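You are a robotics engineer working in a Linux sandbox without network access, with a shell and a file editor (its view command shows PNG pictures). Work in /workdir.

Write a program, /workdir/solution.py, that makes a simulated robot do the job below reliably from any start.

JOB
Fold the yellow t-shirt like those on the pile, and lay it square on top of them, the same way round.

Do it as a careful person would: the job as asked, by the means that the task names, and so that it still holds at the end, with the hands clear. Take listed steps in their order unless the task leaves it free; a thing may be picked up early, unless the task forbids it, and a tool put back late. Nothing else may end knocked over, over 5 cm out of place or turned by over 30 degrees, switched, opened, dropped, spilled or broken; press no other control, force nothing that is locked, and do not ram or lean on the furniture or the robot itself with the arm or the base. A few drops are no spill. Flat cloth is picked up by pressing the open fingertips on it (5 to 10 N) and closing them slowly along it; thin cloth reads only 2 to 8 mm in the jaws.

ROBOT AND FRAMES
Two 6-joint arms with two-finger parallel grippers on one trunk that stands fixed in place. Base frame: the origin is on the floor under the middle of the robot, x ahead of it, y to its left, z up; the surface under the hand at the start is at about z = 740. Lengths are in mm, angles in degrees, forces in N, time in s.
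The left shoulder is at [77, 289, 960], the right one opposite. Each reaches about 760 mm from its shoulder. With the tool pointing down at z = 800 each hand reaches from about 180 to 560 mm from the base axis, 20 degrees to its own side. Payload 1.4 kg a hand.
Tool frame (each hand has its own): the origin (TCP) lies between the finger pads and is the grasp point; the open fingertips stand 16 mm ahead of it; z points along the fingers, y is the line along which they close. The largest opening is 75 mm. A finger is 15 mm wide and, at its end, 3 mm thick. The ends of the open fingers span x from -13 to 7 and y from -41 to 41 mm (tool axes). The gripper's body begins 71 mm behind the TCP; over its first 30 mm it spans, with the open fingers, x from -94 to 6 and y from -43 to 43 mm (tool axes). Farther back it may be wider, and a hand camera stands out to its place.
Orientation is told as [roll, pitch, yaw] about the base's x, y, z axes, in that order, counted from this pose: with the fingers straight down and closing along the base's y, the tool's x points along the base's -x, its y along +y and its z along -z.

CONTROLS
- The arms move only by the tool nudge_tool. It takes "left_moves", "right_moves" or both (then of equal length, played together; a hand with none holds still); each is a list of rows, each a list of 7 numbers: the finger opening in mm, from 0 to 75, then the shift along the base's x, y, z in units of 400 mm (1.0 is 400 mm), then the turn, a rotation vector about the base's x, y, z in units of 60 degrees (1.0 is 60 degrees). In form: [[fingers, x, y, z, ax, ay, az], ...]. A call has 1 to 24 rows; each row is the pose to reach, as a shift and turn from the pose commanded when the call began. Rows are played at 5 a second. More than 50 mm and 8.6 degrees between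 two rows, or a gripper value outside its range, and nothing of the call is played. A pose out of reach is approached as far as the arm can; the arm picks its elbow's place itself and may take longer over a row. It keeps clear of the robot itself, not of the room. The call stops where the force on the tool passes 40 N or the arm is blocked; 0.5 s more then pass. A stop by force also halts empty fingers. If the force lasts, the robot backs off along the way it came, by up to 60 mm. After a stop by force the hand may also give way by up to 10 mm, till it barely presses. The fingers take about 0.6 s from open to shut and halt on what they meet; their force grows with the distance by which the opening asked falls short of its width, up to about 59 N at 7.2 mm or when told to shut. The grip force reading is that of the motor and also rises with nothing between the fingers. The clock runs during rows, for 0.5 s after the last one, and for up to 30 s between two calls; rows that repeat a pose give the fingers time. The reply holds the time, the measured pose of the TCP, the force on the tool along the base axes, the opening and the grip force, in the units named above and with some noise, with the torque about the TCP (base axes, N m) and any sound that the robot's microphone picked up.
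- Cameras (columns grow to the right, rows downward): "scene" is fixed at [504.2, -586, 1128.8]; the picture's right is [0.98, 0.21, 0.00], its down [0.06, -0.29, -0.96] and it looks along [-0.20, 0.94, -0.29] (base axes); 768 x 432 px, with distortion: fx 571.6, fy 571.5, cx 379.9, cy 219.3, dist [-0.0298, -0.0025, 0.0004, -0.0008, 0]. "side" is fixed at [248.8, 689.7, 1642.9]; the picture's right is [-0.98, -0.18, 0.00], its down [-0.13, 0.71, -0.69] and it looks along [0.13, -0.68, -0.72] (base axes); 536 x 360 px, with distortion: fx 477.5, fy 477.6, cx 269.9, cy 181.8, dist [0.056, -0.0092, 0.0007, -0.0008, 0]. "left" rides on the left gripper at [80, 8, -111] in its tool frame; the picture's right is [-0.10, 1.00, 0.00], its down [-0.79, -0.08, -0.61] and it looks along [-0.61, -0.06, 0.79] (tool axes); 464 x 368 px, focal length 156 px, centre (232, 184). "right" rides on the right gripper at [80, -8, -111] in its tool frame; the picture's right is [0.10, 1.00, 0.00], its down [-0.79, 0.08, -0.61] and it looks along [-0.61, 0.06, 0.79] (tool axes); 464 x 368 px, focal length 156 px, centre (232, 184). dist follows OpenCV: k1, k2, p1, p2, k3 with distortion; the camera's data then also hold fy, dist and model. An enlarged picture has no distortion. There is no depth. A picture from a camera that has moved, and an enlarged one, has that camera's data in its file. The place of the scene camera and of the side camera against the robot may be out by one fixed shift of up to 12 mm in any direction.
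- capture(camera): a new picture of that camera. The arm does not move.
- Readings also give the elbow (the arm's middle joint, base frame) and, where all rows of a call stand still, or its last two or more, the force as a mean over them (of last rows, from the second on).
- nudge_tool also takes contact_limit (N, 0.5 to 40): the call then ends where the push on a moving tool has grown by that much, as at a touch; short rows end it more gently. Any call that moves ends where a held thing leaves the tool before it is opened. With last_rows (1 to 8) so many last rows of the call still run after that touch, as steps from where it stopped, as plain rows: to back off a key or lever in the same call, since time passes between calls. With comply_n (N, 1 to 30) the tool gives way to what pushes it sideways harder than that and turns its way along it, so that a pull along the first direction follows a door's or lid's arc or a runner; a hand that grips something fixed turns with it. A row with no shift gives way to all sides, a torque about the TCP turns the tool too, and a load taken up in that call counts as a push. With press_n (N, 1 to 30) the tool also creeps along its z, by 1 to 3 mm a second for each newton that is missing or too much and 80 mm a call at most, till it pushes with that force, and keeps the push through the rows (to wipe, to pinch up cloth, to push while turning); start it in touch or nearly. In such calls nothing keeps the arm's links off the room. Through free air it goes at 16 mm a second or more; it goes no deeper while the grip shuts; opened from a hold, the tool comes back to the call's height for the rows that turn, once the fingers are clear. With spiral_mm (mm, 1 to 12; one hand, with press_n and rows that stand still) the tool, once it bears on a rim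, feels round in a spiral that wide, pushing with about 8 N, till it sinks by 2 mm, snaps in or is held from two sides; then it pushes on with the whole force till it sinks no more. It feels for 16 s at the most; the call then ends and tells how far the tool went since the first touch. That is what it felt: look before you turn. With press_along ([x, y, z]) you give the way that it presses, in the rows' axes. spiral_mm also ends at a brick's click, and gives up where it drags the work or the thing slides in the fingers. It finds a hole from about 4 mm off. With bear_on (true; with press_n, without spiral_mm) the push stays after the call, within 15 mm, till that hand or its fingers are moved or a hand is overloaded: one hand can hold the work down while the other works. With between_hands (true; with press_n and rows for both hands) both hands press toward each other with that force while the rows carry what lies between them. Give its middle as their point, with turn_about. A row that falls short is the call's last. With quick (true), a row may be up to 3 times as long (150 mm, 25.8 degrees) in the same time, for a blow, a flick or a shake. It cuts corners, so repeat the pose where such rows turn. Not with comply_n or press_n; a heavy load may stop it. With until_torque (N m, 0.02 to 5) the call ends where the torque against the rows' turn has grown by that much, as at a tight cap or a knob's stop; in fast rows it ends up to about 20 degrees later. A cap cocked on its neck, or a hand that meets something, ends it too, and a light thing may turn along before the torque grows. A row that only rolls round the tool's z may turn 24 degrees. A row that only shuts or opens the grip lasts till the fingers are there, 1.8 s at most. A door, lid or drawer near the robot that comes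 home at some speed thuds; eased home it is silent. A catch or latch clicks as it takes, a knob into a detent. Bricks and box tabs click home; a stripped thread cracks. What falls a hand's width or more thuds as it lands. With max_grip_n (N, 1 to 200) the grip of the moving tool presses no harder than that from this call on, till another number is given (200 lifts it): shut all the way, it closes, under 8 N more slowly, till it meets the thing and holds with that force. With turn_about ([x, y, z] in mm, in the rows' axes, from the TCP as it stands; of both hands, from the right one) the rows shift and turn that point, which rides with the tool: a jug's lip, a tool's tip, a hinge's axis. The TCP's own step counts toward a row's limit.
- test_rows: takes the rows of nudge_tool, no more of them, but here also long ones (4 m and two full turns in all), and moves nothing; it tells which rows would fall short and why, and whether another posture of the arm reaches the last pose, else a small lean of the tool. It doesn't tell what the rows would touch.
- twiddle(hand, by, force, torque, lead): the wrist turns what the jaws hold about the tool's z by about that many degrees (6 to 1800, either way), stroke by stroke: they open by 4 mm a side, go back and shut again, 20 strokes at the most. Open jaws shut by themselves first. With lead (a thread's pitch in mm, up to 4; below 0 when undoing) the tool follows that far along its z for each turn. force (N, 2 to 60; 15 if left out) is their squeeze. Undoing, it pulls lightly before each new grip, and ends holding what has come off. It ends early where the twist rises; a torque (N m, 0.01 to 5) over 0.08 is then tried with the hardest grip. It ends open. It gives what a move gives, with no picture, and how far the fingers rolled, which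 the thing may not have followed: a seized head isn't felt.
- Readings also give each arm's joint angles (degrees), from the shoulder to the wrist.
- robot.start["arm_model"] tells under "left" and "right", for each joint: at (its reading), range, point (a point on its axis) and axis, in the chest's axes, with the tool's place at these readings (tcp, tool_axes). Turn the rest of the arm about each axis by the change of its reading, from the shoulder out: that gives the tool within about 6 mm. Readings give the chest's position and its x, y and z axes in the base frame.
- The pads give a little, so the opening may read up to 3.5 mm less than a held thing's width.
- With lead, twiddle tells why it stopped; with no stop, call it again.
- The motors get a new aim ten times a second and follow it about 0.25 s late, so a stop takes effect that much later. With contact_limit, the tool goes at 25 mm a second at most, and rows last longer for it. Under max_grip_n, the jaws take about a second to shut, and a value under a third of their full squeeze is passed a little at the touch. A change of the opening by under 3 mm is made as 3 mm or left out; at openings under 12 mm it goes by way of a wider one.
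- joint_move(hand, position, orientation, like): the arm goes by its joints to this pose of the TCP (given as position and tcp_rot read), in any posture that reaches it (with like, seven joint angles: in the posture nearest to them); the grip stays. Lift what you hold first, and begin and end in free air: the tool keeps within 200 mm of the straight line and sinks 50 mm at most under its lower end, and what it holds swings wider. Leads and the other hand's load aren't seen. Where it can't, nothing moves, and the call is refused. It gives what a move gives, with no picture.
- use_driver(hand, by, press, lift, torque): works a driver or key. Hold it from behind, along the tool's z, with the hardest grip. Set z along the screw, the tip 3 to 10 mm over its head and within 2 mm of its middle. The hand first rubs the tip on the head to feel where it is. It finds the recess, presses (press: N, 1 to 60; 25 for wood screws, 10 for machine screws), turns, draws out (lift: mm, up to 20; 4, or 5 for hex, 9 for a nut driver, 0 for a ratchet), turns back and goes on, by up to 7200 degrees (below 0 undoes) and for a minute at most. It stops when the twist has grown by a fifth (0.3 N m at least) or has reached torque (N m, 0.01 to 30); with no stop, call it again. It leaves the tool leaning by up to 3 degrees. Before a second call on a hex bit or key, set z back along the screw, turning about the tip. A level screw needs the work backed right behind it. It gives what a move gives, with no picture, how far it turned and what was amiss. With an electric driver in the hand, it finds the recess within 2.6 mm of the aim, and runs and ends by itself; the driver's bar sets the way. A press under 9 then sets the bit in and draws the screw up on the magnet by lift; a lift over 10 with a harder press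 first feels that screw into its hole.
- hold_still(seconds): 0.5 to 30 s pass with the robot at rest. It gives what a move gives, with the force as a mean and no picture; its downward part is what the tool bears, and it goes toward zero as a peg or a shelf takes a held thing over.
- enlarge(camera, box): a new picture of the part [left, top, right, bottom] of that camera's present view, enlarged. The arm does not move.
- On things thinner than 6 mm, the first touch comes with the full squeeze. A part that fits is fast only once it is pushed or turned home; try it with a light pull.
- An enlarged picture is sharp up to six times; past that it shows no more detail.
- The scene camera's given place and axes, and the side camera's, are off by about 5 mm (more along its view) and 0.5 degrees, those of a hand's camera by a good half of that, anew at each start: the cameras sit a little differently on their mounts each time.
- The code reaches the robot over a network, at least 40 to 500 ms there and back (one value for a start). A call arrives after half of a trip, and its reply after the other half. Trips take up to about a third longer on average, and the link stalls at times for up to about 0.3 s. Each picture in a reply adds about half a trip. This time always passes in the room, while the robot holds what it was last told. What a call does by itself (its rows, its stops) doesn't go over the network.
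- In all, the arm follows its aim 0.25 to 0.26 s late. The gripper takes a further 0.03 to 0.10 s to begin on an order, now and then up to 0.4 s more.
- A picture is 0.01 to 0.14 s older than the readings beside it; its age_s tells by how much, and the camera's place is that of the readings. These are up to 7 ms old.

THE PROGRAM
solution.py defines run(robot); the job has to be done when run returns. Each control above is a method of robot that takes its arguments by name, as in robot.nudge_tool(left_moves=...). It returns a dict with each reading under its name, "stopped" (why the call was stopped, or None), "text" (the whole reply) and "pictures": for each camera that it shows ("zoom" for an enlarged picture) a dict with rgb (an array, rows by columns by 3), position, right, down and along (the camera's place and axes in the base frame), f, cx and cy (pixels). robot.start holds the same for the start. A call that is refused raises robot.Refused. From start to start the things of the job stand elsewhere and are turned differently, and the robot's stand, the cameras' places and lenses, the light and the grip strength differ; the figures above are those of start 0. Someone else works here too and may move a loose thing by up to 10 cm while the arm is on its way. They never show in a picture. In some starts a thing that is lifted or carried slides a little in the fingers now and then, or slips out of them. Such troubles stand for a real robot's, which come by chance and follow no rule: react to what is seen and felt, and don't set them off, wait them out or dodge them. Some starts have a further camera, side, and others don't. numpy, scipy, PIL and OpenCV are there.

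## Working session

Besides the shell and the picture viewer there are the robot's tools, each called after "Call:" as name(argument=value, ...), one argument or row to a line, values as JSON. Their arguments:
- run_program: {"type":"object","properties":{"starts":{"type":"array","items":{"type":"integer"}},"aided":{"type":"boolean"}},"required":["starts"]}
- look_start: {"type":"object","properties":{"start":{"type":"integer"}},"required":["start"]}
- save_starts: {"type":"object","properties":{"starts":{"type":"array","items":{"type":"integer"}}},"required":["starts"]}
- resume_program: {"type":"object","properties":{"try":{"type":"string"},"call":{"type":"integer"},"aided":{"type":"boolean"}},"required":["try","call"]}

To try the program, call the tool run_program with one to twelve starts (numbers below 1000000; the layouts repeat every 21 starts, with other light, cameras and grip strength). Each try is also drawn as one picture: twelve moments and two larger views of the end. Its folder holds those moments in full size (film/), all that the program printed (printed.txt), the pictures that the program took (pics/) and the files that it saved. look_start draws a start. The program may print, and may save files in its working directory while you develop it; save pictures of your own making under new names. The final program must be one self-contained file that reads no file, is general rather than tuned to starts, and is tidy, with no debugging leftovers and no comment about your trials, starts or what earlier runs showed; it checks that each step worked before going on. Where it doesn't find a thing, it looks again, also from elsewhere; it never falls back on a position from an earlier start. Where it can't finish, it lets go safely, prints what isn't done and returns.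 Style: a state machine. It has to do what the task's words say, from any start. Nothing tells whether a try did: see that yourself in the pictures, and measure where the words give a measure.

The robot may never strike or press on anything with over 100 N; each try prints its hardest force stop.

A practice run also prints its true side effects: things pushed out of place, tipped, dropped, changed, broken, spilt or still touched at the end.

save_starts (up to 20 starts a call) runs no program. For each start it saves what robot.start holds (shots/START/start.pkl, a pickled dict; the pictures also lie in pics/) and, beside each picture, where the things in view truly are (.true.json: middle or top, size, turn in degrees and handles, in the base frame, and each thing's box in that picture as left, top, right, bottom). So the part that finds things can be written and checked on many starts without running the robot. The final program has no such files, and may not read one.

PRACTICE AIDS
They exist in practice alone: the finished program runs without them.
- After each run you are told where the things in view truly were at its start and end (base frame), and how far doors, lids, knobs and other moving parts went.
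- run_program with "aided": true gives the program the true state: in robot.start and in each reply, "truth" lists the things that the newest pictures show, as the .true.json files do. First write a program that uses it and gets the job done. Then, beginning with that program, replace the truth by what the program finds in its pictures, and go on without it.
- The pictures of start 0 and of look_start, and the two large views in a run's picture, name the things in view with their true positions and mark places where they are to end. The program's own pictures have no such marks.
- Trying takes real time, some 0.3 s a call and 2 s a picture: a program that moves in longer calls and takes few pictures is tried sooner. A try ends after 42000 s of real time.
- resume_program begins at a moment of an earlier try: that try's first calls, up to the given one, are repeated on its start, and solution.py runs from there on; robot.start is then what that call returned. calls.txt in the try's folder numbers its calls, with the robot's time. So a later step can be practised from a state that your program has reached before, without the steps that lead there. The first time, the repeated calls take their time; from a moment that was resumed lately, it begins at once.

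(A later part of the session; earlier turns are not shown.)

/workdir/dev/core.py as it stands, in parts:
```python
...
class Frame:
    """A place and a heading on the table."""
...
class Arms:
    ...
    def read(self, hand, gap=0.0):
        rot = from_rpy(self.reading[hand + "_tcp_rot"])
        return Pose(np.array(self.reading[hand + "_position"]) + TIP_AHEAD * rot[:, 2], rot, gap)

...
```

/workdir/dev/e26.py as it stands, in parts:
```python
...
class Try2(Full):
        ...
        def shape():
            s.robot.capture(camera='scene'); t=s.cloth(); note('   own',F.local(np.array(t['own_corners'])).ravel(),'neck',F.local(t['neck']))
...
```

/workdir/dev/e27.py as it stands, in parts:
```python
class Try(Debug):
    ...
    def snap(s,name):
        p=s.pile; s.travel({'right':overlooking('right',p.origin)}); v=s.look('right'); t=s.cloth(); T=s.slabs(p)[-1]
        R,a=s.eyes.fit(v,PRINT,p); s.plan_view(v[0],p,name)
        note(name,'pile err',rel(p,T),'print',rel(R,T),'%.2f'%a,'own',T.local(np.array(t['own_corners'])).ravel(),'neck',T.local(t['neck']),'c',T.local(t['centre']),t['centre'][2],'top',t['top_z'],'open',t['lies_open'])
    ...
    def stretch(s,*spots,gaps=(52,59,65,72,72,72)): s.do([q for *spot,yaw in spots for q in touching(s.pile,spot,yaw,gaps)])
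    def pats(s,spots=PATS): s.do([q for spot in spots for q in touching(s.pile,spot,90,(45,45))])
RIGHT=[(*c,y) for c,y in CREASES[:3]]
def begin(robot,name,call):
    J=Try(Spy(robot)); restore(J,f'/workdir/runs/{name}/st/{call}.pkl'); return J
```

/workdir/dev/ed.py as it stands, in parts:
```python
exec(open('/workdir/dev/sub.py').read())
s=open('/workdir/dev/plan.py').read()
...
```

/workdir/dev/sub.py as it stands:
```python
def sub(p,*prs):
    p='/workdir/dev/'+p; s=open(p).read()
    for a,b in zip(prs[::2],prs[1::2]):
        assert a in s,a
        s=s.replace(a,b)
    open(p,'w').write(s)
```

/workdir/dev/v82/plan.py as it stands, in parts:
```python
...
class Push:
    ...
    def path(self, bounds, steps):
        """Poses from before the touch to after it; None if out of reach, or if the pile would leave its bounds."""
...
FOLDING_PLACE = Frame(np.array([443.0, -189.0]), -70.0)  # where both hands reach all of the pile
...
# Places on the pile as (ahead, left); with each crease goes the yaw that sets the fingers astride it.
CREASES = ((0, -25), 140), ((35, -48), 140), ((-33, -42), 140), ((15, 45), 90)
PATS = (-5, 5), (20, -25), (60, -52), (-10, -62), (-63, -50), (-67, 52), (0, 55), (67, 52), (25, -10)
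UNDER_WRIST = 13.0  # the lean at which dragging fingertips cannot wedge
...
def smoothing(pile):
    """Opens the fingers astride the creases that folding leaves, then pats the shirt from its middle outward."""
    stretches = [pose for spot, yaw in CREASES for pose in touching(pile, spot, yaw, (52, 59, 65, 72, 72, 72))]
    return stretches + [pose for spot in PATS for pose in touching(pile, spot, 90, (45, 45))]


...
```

Call:
resume_program(
  try="082_start105003",
  call=65,
  aided=true,
)

```text
start 105003: the program ran to its end; ended at 152 s after 1 calls; force stops 0; side effects: tee pile was pushed out of place; picture: runs/085_start105003/film.png
truly, at the start (base frame, mm): yellow t-shirt middle [546.0, 49.0, 742.0], its own corners (two of the hem, then the upper outer ends) [[313.0, 213.0, 742.0], [317.0, -120.0, 742.0], [664.0, -202.0, 743.0], [658.0, 302.0, 743.0]], the middle of its top edge [749.0, 51.0, 742.0], 100% lying open; folded yellow t-shirt middle [378.0, -323.0, 771.0], turned -71.0 degrees; folded yellow t-shirt middle [376.0, -317.0, 750.0], turned -74.0 degrees
truly, at the end (base frame, mm): yellow t-shirt middle [427.0, -184.0, 794.0], its own corners (two of the hem, then the upper outer ends) [[445.0, -258.0, 783.0], [433.0, -293.0, 783.0], [482.0, -194.0, 791.0], [388.0, -221.0, 783.0]], the middle of its top edge [466.0, -290.0, 783.0], 27% lying open; folded yellow t-shirt middle [428.0, -195.0, 771.0], turned -155.0 degrees; folded yellow t-shirt middle [428.0, -191.0, 750.0], turned -156.0 degrees
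```

```bash
cd /workdir; cat runs/085_start105003/log.txt | cut -c1-700; tail -8 runs/085_start105003/calls.txt | tr '\n' ';'; dev/mk.sh dev/core.py dev/see.py dev/plan.py dev/job.py
```

```text
start None ['time: 152.2', "right joints allow a turn about the tool's z of: [190.0, -50.0]"] ('left', [329.7, 328.4, 998.2], [-1.5, 1.1, 3.1], [-1.5, 0.6, -3.3], 75.1, [-6.4, 10.6, 0.0, 89.0, 81.6, 88.5, -3.3], array([ 332.,  330., 1006.])) ('right', [411.1, -203.9, 862.5], [-2.9, -7.7, 79.6], [0.5, 0.1, 3.0], 51.6, [18.9, 23.5, 0.0, 102.6, 47.7, 84.7, -60.3], array([ 409., -204.,  854.]))
s0 own [ 62. -17.  43.  88. -43.  43.  20.  44.  51.   4. -52.  43.] neck [100. -12.] tips [-518.  130.  242.] [  1. -29. 103.] g 75.1 51.6
59 138.3 s nudge_tool;60 139.3 s nudge_tool;61 140.8 s nudge_tool;62 145.3 s nudge_tool;63 147.1 s nudge_tool;64 148.5 s nudge_tool;65 152.2 s nudge_tool;66 152.3 s capture;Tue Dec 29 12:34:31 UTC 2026
```

```bash
cd /workdir; python3 - <<'E'
import cv2,numpy as np
a=[cv2.imread(f'runs/082_start{n}/film.png') for n in (105005,105015,105001)]
print(a[0].shape)
h=a[0].shape[0]
cv2.imwrite('dev/t2.png',np.vstack([x[int(h*0.58):] for x in a]))
E
```

```text
(1000, 1280, 3)
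```

View /workdir/dev/t2.png

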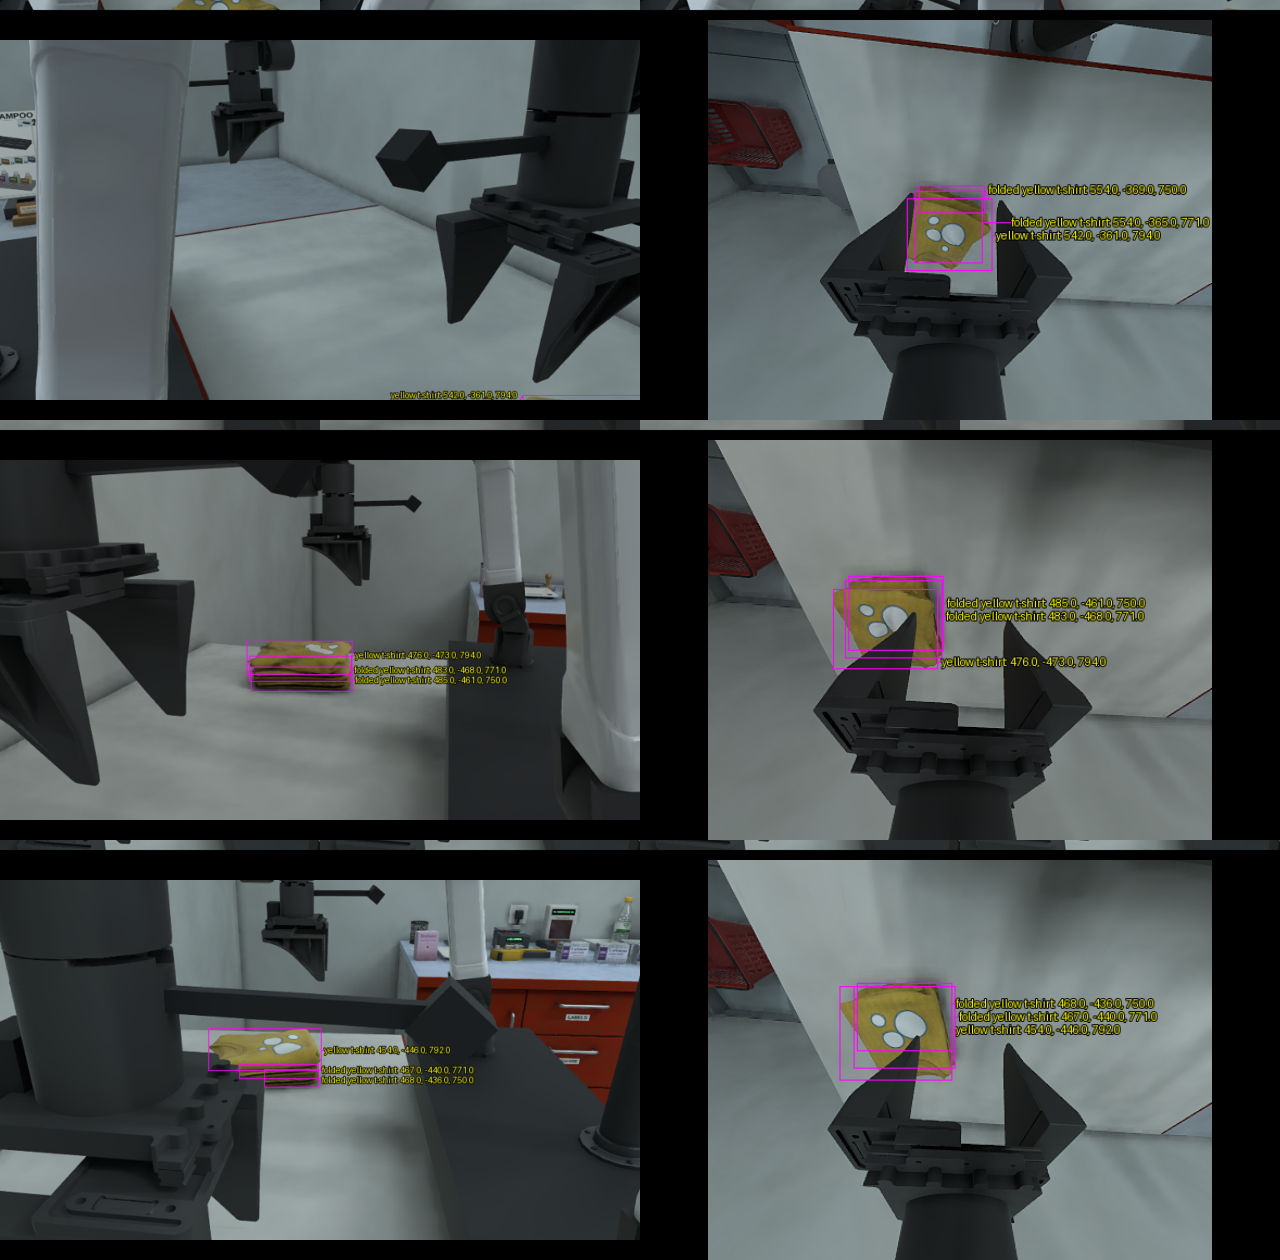

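```bash
cd /workdir; export OMP_NUM_THREADS=1 OPENBLAS_NUM_THREADS=1; python3 dev/state.py 082_start105005 082_start105015
```

```text
/workdir/runs/082_start105005 survey:1 grip_shirt:4 find:16 find:18 draw_pile:20 find:26 draw_pile:28 find:34 find:36 grip_halved:38 smooth:54 find:63 find:65 return_pile:67 find:71 return_pile:73 find:77 return_pile:79 find:83 return_pile:85 find:89 return_pile:91 find:95 return_pile:97 find:101 park:103 of 103
/workdir/runs/082_start105015 survey:1 grip_shirt:4 find:16 find:18 draw_pile:20 find:27 draw_pile:29 find:35 find:37 grip_halved:39 smooth:55 find:64 find:66 return_pile:68 find:73 return_pile:75 find:79 return_pile:81 find:85 park:87 of 87
```

```bash
cd /workdir; cat > dev/go.py <<'E'
def run(robot):
    J=begin(robot,'082_start105005',54)
    J.snap('a0'); J.stretch(*RIGHT); J.snap('a1'); J.stretch((15,45,90)); J.snap('a2'); J.stretch((-25,58,90)); J.snap('a3'); J.pats(PATS[4:8]); J.snap('a4')
E
dev/mk.sh dev/core.py dev/see.py dev/plan.py dev/job.py dev/dbg.py dev/e27.py dev/e31.py dev/go.py; cat > dev/row.py <<'E'
import sys,cv2,glob,numpy as np
rows=[]
for r in sys.argv[1:]:
    d=glob.glob(f'/workdir/runs/{r}_*')[0]; T=[]
    for f in sorted(glob.glob(d+'/[a-z][0-9].png')):
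        o=cv2.imread(f)[30:320,40:310].copy(); o=cv2.resize(o,None,fx=1.35,fy=1.35,interpolation=cv2.INTER_CUBIC); cv2.putText(o,r+' '+f[-6:-4],(4,14),0,0.5,(0,0,255)); T.append(o)
    rows.append(T)
n=max(map(len,rows)); cv2.imwrite('/workdir/dev/t.png',np.vstack([np.hstack(T+[T[0]*0]*(n-len(T))) for T in rows]))
E
```

```text
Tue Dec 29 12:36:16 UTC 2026
```

Call:
resume_program(
  try="082_start105005",
  call=54,
  aided=true,
)

```text
start 105005: the program ran to its end; ended at 203 s after 22 calls; force stops 0; side effects: tee pile was pushed out of place; picture: runs/086_start105005/film.png
truly, at the start (base frame, mm): yellow t-shirt middle [492.0, 46.0, 742.0], its own corners (two of the hem, then the upper outer ends) [[278.0, 235.0, 742.0], [245.0, -96.0, 742.0], [581.0, -216.0, 743.0], [631.0, 286.0, 743.0]], the middle of its top edge [694.0, 26.0, 742.0], 100% lying open; folded yellow t-shirt middle [551.0, -382.0, 771.0], turned -108.0 degrees; folded yellow t-shirt middle [550.0, -377.0, 750.0], turned -110.0 degrees
truly, at the end (base frame, mm): yellow t-shirt middle [436.0, -187.0, 794.0], its own corners (two of the hem, then the upper outer ends) [[462.0, -259.0, 783.0], [432.0, -310.0, 783.0], [479.0, -209.0, 802.0], [397.0, -162.0, 783.0]], the middle of its top edge [495.0, -282.0, 786.0], 26% lying open; folded yellow t-shirt middle [441.0, -199.0, 771.0], turned -156.0 degrees; folded yellow t-shirt middle [442.0, -196.0, 750.0], turned -159.0 degrees
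```

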